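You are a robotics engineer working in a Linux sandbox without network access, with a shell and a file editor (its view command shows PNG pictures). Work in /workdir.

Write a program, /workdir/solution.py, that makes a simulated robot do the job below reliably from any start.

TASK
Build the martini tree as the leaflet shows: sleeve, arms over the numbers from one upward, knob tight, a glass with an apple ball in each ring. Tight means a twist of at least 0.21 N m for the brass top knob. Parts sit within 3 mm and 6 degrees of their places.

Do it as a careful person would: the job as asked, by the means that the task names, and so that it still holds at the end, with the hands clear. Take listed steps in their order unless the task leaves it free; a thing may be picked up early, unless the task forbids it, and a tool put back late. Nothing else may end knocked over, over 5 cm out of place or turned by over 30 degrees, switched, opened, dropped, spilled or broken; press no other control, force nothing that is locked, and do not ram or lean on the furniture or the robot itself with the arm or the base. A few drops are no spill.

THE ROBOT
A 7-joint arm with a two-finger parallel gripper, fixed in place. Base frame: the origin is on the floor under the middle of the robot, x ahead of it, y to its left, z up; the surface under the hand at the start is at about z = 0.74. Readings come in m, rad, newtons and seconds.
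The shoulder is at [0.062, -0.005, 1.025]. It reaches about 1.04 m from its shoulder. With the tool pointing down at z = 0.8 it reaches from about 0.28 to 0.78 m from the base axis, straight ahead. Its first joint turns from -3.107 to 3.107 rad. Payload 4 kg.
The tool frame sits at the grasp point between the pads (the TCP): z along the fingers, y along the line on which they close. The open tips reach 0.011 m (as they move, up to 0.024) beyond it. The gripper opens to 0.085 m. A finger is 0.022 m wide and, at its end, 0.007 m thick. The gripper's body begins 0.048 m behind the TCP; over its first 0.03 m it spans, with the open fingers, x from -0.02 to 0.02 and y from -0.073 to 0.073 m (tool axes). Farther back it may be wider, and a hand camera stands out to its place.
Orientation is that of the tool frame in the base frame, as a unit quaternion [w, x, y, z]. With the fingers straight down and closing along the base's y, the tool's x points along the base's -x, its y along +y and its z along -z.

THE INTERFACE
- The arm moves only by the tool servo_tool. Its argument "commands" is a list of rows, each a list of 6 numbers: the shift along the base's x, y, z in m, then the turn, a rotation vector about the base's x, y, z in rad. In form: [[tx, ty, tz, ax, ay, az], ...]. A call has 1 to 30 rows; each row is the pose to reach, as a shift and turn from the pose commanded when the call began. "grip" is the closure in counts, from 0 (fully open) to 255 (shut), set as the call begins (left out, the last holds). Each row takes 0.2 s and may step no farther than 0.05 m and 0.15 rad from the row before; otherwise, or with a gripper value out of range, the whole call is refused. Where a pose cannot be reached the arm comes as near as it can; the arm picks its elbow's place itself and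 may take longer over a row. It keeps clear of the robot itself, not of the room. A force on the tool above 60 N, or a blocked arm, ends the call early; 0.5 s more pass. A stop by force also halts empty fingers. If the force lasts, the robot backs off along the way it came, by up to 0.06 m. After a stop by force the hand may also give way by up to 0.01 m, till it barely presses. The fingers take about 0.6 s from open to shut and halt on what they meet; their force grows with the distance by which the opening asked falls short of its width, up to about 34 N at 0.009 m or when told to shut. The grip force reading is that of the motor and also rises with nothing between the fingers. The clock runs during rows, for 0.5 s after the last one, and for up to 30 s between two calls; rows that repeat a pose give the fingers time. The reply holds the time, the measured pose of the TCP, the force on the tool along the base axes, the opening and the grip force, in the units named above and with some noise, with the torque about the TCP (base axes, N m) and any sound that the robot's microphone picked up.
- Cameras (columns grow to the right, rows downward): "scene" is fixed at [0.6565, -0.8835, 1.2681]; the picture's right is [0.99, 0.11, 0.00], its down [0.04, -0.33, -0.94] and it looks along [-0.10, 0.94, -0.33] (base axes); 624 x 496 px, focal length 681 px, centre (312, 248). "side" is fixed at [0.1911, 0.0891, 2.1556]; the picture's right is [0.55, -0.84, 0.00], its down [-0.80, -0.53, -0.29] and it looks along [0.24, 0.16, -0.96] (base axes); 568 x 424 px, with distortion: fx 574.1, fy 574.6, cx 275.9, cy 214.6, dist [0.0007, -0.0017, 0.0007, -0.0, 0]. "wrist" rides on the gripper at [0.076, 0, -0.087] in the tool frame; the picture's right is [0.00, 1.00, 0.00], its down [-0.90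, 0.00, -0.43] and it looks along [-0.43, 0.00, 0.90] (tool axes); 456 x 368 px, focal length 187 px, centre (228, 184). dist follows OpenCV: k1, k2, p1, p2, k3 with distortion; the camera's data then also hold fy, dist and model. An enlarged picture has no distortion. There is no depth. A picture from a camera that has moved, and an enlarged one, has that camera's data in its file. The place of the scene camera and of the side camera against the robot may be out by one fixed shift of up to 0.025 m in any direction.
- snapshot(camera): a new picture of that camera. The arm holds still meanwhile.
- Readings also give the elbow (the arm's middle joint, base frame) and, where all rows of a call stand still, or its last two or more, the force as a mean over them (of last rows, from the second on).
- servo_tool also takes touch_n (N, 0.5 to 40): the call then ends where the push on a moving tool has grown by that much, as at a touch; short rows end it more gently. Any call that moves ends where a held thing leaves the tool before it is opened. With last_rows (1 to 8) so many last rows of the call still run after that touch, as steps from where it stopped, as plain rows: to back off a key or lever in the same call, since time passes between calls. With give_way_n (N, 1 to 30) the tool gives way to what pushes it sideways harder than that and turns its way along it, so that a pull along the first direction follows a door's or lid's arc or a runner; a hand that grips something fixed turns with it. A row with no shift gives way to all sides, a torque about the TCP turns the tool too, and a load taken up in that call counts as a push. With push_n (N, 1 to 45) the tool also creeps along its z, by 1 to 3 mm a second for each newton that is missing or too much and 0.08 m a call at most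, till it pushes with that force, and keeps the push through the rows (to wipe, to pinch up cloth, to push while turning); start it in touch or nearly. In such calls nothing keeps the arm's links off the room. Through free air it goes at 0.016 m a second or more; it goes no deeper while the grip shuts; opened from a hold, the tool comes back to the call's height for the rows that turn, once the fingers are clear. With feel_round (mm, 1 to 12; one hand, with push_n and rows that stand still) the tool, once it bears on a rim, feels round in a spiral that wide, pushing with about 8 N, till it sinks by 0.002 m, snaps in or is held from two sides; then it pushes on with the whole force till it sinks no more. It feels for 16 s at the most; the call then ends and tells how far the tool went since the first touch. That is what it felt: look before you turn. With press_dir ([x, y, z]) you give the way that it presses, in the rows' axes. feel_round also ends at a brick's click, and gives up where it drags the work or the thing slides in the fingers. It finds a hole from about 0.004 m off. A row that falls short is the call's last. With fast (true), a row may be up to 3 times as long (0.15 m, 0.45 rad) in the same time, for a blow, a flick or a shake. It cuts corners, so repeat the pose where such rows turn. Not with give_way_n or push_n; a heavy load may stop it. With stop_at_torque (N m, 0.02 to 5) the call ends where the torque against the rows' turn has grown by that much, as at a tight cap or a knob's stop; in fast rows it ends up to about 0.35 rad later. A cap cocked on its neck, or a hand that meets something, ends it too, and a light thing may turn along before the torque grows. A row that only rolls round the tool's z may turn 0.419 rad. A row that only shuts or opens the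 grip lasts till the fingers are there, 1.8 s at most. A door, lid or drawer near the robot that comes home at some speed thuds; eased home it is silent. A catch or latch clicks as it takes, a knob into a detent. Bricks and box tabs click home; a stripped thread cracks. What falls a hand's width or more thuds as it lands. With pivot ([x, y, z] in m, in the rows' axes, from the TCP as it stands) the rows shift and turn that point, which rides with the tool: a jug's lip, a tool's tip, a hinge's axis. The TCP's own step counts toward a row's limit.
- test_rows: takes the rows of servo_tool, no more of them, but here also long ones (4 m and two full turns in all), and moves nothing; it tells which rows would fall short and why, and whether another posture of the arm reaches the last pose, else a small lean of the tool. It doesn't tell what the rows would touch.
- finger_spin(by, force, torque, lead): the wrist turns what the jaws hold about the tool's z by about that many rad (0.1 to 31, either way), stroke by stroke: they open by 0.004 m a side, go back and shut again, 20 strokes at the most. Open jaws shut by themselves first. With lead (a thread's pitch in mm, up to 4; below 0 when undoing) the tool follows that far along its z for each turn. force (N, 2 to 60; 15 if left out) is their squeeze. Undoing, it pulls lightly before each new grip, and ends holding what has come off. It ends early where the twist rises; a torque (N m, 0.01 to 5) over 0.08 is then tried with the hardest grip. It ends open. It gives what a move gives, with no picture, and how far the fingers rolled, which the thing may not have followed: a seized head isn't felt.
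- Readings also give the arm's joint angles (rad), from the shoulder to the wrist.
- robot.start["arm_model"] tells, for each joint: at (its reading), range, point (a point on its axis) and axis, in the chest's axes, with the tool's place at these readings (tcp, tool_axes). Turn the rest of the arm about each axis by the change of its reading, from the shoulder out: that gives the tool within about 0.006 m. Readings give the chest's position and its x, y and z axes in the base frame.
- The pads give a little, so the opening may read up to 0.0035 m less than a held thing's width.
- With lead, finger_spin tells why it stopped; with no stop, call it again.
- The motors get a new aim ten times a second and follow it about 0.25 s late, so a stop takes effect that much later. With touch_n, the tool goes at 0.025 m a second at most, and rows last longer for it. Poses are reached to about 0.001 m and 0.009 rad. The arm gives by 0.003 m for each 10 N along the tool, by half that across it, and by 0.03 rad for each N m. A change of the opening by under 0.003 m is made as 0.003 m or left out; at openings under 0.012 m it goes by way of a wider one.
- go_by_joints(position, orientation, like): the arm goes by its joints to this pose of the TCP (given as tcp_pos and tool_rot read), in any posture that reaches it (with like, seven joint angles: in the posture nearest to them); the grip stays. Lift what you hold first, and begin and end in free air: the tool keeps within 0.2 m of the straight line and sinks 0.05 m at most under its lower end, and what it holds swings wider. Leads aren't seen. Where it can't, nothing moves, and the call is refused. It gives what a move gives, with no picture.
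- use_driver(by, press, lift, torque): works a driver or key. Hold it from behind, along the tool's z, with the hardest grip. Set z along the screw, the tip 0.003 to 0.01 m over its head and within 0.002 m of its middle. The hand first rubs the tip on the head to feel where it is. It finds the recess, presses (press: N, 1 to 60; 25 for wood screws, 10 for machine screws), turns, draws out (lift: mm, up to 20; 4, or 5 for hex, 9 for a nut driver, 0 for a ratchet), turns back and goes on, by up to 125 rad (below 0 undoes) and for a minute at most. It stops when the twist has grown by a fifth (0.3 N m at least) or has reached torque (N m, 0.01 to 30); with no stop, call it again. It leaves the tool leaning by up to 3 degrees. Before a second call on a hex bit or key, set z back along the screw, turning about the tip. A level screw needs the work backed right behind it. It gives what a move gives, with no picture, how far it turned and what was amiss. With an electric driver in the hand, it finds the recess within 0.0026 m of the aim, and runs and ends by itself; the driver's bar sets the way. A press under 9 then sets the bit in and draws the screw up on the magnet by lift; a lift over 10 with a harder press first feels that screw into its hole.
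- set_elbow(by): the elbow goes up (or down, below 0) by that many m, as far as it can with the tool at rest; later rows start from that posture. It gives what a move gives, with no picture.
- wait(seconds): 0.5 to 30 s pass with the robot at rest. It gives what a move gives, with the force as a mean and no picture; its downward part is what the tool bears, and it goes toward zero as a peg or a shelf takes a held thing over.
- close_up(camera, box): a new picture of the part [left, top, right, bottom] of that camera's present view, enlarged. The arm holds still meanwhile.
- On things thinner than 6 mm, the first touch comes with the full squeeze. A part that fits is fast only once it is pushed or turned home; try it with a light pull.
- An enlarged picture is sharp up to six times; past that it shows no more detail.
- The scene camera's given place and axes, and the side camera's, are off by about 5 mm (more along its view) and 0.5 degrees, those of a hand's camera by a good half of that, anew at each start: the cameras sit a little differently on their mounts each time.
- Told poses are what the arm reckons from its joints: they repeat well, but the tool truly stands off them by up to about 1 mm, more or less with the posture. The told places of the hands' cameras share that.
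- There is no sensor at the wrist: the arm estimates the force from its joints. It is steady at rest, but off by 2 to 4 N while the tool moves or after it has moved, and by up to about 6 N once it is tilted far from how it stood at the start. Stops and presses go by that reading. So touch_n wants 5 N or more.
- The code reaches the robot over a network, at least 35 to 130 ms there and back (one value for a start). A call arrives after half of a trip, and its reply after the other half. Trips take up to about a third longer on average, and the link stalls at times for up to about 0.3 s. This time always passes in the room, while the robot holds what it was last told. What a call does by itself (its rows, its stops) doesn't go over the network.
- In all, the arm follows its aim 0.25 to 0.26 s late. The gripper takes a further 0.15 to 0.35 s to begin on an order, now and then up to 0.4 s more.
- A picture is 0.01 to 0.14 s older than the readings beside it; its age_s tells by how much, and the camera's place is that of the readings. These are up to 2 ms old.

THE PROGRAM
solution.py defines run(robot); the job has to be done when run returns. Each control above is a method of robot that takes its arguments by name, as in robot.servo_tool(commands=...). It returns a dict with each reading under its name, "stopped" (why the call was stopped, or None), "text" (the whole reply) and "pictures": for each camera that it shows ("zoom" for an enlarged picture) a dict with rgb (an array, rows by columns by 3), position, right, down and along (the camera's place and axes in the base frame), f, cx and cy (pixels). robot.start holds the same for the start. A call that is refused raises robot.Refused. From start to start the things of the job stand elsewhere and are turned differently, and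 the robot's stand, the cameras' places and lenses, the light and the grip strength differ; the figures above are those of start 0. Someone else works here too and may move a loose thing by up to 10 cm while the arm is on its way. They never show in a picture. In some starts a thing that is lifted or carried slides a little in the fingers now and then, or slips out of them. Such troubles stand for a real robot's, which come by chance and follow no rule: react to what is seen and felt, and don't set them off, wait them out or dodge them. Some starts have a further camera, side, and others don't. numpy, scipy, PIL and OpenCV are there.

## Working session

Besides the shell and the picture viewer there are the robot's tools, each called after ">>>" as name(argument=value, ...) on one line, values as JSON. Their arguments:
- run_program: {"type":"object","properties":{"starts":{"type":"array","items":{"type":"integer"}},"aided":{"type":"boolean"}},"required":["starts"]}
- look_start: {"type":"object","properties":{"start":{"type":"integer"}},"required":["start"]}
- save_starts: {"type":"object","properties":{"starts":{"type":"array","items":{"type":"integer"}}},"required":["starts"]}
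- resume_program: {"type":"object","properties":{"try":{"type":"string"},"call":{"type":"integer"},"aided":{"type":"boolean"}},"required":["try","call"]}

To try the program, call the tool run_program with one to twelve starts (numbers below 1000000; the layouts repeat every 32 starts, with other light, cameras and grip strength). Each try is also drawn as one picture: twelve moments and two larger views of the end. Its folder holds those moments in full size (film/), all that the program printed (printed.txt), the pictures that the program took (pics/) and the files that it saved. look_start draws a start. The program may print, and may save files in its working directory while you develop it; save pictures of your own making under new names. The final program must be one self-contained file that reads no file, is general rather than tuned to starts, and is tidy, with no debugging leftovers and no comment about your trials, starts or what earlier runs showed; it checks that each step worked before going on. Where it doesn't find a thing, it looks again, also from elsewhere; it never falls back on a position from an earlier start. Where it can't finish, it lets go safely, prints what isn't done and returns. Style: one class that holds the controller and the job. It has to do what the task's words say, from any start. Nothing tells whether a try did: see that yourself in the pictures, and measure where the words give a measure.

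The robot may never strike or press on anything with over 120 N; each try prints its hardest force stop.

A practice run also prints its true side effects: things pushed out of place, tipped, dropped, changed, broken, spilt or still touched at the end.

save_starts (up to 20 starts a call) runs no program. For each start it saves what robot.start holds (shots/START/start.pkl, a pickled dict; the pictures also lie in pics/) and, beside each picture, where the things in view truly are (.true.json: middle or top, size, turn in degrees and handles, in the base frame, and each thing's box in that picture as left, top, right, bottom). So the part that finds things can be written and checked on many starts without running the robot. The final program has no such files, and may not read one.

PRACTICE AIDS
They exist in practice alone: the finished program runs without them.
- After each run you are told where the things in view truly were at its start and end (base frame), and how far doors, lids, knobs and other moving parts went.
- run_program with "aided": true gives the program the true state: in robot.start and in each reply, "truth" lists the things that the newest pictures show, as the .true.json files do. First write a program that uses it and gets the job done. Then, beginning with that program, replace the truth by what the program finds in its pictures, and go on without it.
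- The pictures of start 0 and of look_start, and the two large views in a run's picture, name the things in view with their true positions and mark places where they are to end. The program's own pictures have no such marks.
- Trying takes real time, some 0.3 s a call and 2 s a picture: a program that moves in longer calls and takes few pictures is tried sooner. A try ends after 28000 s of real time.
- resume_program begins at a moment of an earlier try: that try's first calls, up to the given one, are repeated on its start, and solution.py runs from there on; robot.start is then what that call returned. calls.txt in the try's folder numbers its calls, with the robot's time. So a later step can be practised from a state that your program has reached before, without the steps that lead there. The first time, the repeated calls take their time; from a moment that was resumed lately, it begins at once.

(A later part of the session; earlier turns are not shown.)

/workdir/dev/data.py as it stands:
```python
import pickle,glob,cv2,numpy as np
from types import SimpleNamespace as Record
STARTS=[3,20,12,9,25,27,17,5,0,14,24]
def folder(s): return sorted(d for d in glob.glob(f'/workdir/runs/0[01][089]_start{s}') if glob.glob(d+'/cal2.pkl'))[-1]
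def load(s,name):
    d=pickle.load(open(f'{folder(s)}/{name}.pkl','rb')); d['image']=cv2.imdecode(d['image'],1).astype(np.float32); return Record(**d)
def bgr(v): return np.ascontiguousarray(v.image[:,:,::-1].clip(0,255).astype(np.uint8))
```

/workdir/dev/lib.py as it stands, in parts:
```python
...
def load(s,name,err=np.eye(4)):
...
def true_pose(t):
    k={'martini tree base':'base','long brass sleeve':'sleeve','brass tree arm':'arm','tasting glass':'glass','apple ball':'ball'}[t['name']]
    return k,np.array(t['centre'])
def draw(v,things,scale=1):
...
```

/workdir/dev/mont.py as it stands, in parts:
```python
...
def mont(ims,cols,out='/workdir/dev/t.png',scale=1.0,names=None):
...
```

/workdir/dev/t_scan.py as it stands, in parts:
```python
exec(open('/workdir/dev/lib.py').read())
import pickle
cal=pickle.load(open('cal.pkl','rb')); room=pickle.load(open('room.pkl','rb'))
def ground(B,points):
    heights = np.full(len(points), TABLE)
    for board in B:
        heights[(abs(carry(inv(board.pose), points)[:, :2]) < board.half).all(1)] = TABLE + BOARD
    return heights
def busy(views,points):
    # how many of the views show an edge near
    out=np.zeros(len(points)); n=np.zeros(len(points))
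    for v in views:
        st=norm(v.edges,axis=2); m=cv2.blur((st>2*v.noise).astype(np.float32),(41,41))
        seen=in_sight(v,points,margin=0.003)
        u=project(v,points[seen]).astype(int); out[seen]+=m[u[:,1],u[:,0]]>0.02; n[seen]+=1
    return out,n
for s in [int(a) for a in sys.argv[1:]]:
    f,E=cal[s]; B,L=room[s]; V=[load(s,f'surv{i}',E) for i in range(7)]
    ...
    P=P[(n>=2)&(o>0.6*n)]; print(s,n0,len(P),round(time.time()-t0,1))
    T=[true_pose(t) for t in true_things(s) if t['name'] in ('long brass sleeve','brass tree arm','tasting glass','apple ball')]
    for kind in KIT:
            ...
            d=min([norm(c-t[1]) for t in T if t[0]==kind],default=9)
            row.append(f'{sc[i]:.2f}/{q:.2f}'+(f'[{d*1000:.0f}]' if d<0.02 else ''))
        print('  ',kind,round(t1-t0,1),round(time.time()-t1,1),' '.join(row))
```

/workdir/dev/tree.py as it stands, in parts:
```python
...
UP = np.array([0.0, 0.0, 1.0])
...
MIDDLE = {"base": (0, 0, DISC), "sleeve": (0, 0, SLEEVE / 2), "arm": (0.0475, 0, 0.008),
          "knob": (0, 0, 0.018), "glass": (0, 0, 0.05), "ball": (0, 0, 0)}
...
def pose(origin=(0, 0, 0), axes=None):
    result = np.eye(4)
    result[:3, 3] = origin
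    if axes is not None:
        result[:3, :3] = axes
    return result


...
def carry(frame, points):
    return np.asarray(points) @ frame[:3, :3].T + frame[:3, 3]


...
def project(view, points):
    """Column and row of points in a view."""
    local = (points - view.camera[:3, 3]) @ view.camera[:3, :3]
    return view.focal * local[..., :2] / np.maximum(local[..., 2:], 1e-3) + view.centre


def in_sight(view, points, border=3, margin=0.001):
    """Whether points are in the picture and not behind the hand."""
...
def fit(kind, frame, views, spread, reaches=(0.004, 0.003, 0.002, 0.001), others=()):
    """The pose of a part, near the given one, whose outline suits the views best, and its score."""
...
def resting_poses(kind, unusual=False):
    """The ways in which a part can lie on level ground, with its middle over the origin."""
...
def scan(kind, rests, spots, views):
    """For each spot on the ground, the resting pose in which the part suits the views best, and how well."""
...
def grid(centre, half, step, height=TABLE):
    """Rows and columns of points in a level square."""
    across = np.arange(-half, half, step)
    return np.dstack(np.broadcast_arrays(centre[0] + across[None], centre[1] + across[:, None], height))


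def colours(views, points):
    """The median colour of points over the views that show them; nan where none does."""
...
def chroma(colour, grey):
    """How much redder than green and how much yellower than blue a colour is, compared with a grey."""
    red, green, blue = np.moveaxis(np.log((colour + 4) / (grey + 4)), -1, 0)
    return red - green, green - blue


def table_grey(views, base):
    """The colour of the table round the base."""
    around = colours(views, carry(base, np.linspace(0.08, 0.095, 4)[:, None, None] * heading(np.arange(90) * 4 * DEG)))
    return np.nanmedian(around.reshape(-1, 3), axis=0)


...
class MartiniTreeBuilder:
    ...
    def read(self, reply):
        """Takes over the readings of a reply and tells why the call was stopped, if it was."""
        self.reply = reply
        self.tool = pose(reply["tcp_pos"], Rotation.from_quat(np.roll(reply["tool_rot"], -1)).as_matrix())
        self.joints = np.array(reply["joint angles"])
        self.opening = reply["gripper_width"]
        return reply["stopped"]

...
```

View /workdir/dev/t.png

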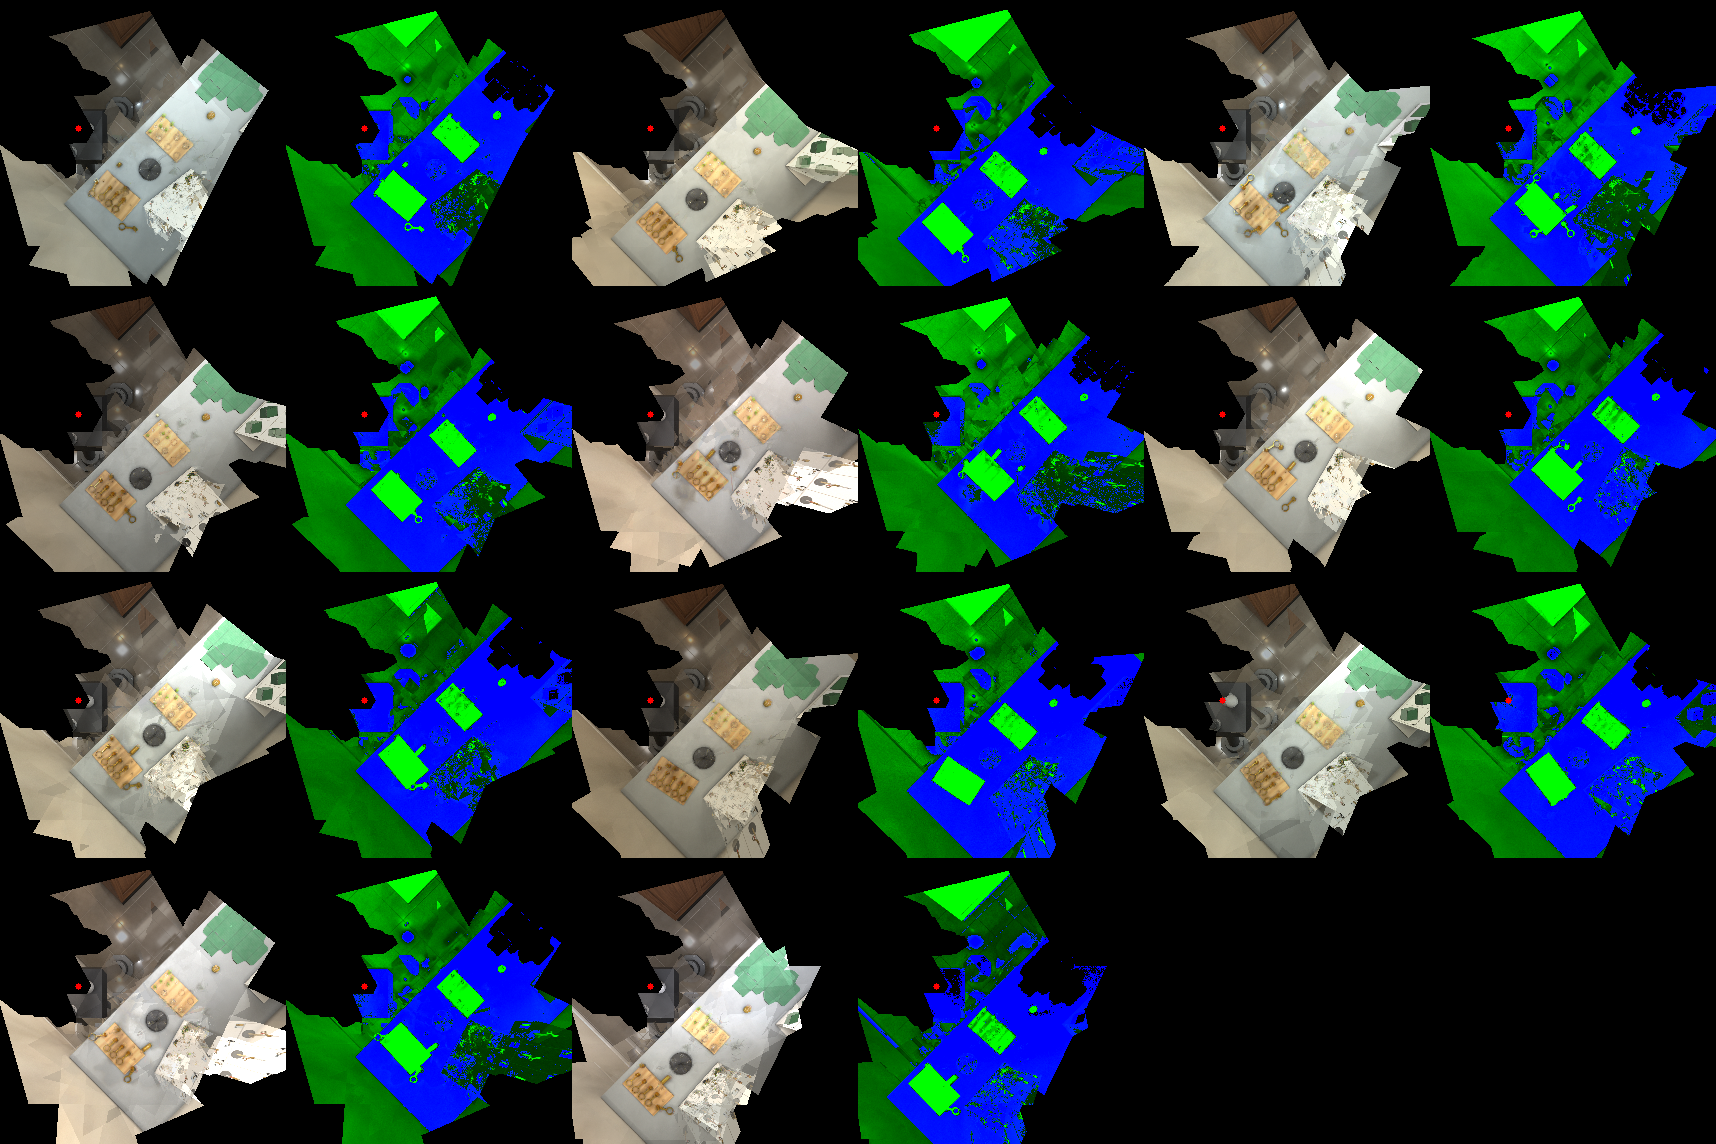

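```bash
cd /workdir/dev
cat > t_col.py <<'E'
exec(open('/workdir/dev/lib.py').read())
import pickle
cal=pickle.load(open('cal.pkl','rb')); room=pickle.load(open('room.pkl','rb'))
src=open('t_scan.py').read(); exec(src[src.index('def ground'):src.index('for s in [int')])
for s in [int(a) for a in sys.argv[1:]]:
    f,E=cal[s]; B,L=room[s]; V=[load(s,f'surv{i}',E) for i in range(7)]; g=table_grey(V,f)
    P=grid(f[:3,3],0.56,0.002).reshape(-1,3); P=P[norm(P-f[:3,3],axis=1)<0.56]; P=P[(norm(P[:,:2],axis=1)>0.2)&(norm(P[:,:2],axis=1)<1.0)&(norm(P-f[:3,3],axis=1)>0.07)]
    P=P[cKDTree(np.vstack(L)[:,:2]).query(P[:,:2],distance_upper_bound=0.007)[0]>0.007]
    P[:,2]=ground(B,P); o,n=busy(V,P+0.02*UP); P=P[(n>=2)&(o>0.6*n)]
    T=[true_pose(t) for t in true_things(s) if t['name'] in ('long brass sleeve','brass tree arm','tasting glass','apple ball')]
    print(s)
    for kind in ('ball','knob'):
        rests=resting_poses(kind); best,sc=scan(kind,rests,P,V); sc2=sc.copy(); row=[]
        for k in range(12):
            i=sc2.argmax(); fr=pose(P[i])@rests[best[i]]; sc2[norm(P-P[i],axis=1)<0.012]=-1
            fr2,q=fit(kind,fr,V,[0.003]*3+[0.1]*3)
            c=carry(fr2,MIDDLE[kind])
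            if any(norm((c-t[1])[:2])<{'arm':0.062,'sleeve':0.03}.get(t[0],0) for t in T) or q<0.38: continue
            d=min([norm(c-t[1]) for t in T if t[0]=='ball'],default=9)
            pts=c+np.random.default_rng(0).uniform(-1,1,(40,3))*0.005
            r,y=chroma(np.nanmedian(colours(V,pts),axis=0),g)
            row.append(f'{sc[i]:.2f}/{q:.2f}'+('B' if d<0.008 else '')+f'(z{(c[2]-P[i,2])*1000:.0f} r{r:.2f} y{y:.2f})')
        print('  ',kind,' '.join(row))
E
python t_col.py 3 20 12 9 25 & python t_col.py 27 17 5 0 14 24 > /tmp/o2; wait; cat /tmp/o2
```

```text
3
   ball 0.46/0.85(z11 r-0.18 y1.04) 0.45/0.83B(z11 r-0.17 y1.00) 0.43/0.77B(z11 r-0.24 y0.99) 0.43/0.87B(z10 r-0.16 y0.99) 0.40/0.63B(z12 r-0.15 y0.94) 0.38/0.60(z6 r0.20 y0.28) 0.33/0.61(z6 r0.18 y0.29) 0.33/0.64(z6 r0.19 y0.31) 0.23/0.50(z6 r0.22 y0.32)
   knob 0.24/0.68(z16 r0.25 y0.89) 0.23/0.38(z17 r0.18 y0.27)
20
   ball 0.46/0.75(z11 r-0.18 y0.95) 0.44/0.76B(z12 r-0.17 y0.96) 0.43/0.78B(z12 r-0.24 y0.99) 0.40/0.73B(z12 r-0.15 y0.95) 0.30/0.49(z8 r0.19 y0.27) 0.29/0.47(z8 r0.18 y0.27) 0.29/0.47(z8 r0.17 y0.27) 0.27/0.50(z11 r0.14 y0.26) 0.26/0.57B(z12 r0.01 y0.22)
   knob 0.44/0.86(z18 r0.08 y0.60) 0.27/0.50(z17 r0.14 y0.26)
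12
   ball 0.45/0.76B(z10 r-0.16 y1.04) 0.44/0.79B(z10 r-0.05 y0.82) 0.40/0.77(z11 r0.06 y0.08) 0.37/0.78B(z12 r-0.04 y0.49) 0.35/0.76B(z11 r-0.06 y0.86) 0.31/0.56(z7 r0.14 y0.25) 0.27/0.53(z7 r0.19 y0.28) 0.25/0.46(z9 r0.10 y0.25) 0.25/0.49(z6 r0.14 y0.25)
   knob 0.24/0.45(z19 r0.29 y0.90)
9
   ball 0.45/0.85B(z11 r-0.17 y0.99) 0.42/0.81B(z10 r-0.16 y0.95) 0.41/0.83(z10 r-0.17 y1.02) 0.40/0.69B(z11 r0.01 y0.04) 0.37/0.72B(z10 r-0.18 y0.94) 0.32/0.59(z7 r0.19 y0.29) 0.29/0.57(z7 r0.16 y0.28) 0.27/0.51(z7 r0.17 y0.26) 0.25/0.46(z11 r0.25 y0.81)
   knob 0.41/0.81(z16 r0.26 y0.89)
25
   ball 0.44/0.78(z10 r-0.20 y1.01) 0.41/0.64B(z11 r-0.25 y1.15) 0.37/0.50(z9 r0.18 y0.28) 0.35/0.58B(z14 r-0.16 y0.98) 0.35/0.70B(z12 r-0.00 y0.12) 0.34/0.46(z9 r0.18 y0.25) 0.34/0.70B(z11 r-0.17 y0.95) 0.33/0.52(z9 r0.21 y0.26) 0.28/0.46(z9 r0.20 y0.29) 0.24/0.39(z9 r0.18 y0.29)
   knob 0.21/0.47(z14 r0.28 y0.62)
27
   ball 0.47/0.81B(z11 r-0.03 y0.80) 0.40/0.82B(z12 r-0.18 y0.91) 0.39/0.68(z12 r-0.08 y0.78) 0.38/0.75B(z13 r-0.02 y0.73) 0.36/0.81B(z13 r0.01 y0.06) 0.36/0.65(z7 r0.09 y0.27) 0.36/0.62(z8 r0.17 y0.30) 0.34/0.63(z9 r0.13 y0.25) 0.25/0.55(z8 r0.16 y0.26)
   knob 
17
   ball 0.46/0.85(z11 r-0.19 y1.03) 0.42/0.77B(z11 r-0.23 y0.95) 0.39/0.72B(z12 r-0.11 y0.79) 0.38/0.71B(z14 r-0.14 y0.80) 0.34/0.70B(z12 r-0.09 y0.83) 0.33/0.54(z7 r0.17 y0.24) 0.29/0.48(z10 r0.11 y0.22)
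   knob 0.39/0.78(z18 r0.20 y0.75) 0.22/0.41(z14 r0.20 y0.29)
5
   ball 0.41/0.75B(z13 r-0.22 y0.98) 0.41/0.71B(z13 r-0.11 y0.85) 0.40/0.68B(z13 r-0.16 y0.92) 0.36/0.49(z9 r0.17 y0.28) 0.36/0.59(z12 r-0.18 y0.98) 0.34/0.57(z8 r0.16 y0.26) 0.33/0.51(z7 r0.19 y0.27) 0.33/0.52(z9 r0.19 y0.27) 0.28/0.43(z9 r0.17 y0.29)
   knob 0.34/0.73(z20 r0.14 y0.74)
0
   ball 0.43/0.81B(z10 r-0.14 y0.88) 0.40/0.75(z11 r-0.14 y0.94) 0.39/0.80B(z11 r-0.11 y0.88) 0.38/0.75B(z11 r-0.19 y0.90) 0.34/0.79B(z14 r-0.11 y0.86) 0.29/0.56(z6 r0.19 y0.30) 0.26/0.55(z7 r0.18 y0.24)
   knob 0.38/0.86(z19 r0.13 y0.67)
14
   ball 0.47/0.76B(z12 r-0.26 y0.94) 0.44/0.77B(z11 r-0.18 y0.97) 0.44/0.81(z10 r-0.21 y0.95) 0.43/0.72B(z12 r-0.18 y0.87) 0.42/0.70B(z13 r-0.18 y0.89) 0.35/0.58(z7 r0.17 y0.20) 0.31/0.45(z10 r0.16 y0.23) 0.21/0.43(z14 r0.23 y0.42)
   knob 0.42/0.83(z17 r0.19 y0.46) 0.24/0.38(z16 r0.08 y0.19) 0.23/0.49B(z17 r-0.18 y0.86)
24
   ball 0.44/0.80B(z12 r-0.20 y0.95) 0.43/0.76(z12 r-0.18 y0.95) 0.42/0.70B(z13 r-0.25 y0.92) 0.41/0.73B(z12 r-0.20 y0.87) 0.41/0.76B(z12 r-0.21 y0.93) 0.32/0.50(z9 r0.17 y0.22) 0.30/0.56(z8 r0.19 y0.27) 0.30/0.55(z8 r0.19 y0.24) 0.28/0.49(z9 r0.15 y0.16) 0.26/0.52(z8 r0.17 y0.24)
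   knob 0.40/0.78(z18 r0.15 y0.74)
```

```bash
cd /workdir/dev; cat > t_knob.py <<'E'
exec(open('/workdir/dev/lib.py').read())
import pickle
cal=pickle.load(open('cal.pkl','rb')); room=pickle.load(open('room.pkl','rb')); ims=[]
for s,off in ((3,(-0.215,-0.035)),(12,(-0.098,0.02)),(25,(0.033,0.112)),(27,(-0.16,-0.03))):
    f,E=cal[s]; V=[load(s,f'surv{i}',E) for i in range(7)]
    P=grid(f[:2,3]+off,0.02,0.002).reshape(-1,3)
    rests=resting_poses('knob'); best,sc=scan('knob',rests,P,V); i=sc.argmax(); fr=pose(P[i])@rests[best[i]]
    fr2,q=fit('knob',fr,V,[0.003]*3+[0.1]*3); print(s,P[i]-f[:3,3],best[i],sc[i],q,fr2[:3,2])
    al=sorted([(round(fit('knob',pose(P[i])@r,V,[0.003]*3+[0.2]*3)[1],2),k) for k,r in enumerate(rests)])[::-1]; print(al[:6])
    c=carry(fr2,MIDDLE['knob']); k=0
    for v in V:
        if in_sight(v,c[None],border=35)[0] and k<4:
            u=project(v,c).astype(int); w=Record(**vars(v)); w.image=v.image[u[1]-35:u[1]+35,u[0]-35:u[0]+35]; w.centre=v.centre-(u-35)
            ims+=[draw(w,[],3.4),draw(w,[Record(kind='knob',pose=fr2)],3.4)]; k+=1
    ims+=[ims[0]*0]*(8-2*k)
mont(ims,8)
E
python t_knob.py
```

```text
3 [-0.211 -0.031 -0.001] 11 0.25038325471698114 0.6955624869577454 [-0.82   0.571 -0.032]
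[(np.float64(0.71), 11), (np.float64(0.62), 12), (np.float64(0.61), 10), (np.float64(0.32), 0), (np.float64(0.29), 9), (np.float64(0.23), 15)]
12 [-0.094  0.02  -0.001] 0 0.23178510273972605 0.45042305286457757 [0.03  0.003 1.   ]
[(np.float64(0.45), 0), (np.float64(0.25), 20), (np.float64(0.23), 21), (np.float64(0.22), 19), (np.float64(0.21), 18), (np.float64(0.19), 7)]
25 [ 0.029  0.114 -0.   ] 10 0.1994220890410959 0.4918761056334383 [-0.775  0.601  0.194]
[(np.float64(0.5), 10), (np.float64(0.47), 11), (np.float64(0.4), 9), (np.float64(0.32), 12), (np.float64(0.22), 0), (np.float64(0.21), 17)]
27 [-0.17  -0.026 -0.001] 9 0.27155070754716987 0.7170679162851686 [-0.434  0.9   -0.051]
[(np.float64(0.72), 10), (np.float64(0.71), 9), (np.float64(0.71), 8), (np.float64(0.39), 0), (np.float64(0.36), 7), (np.float64(0.29), 11)]
```

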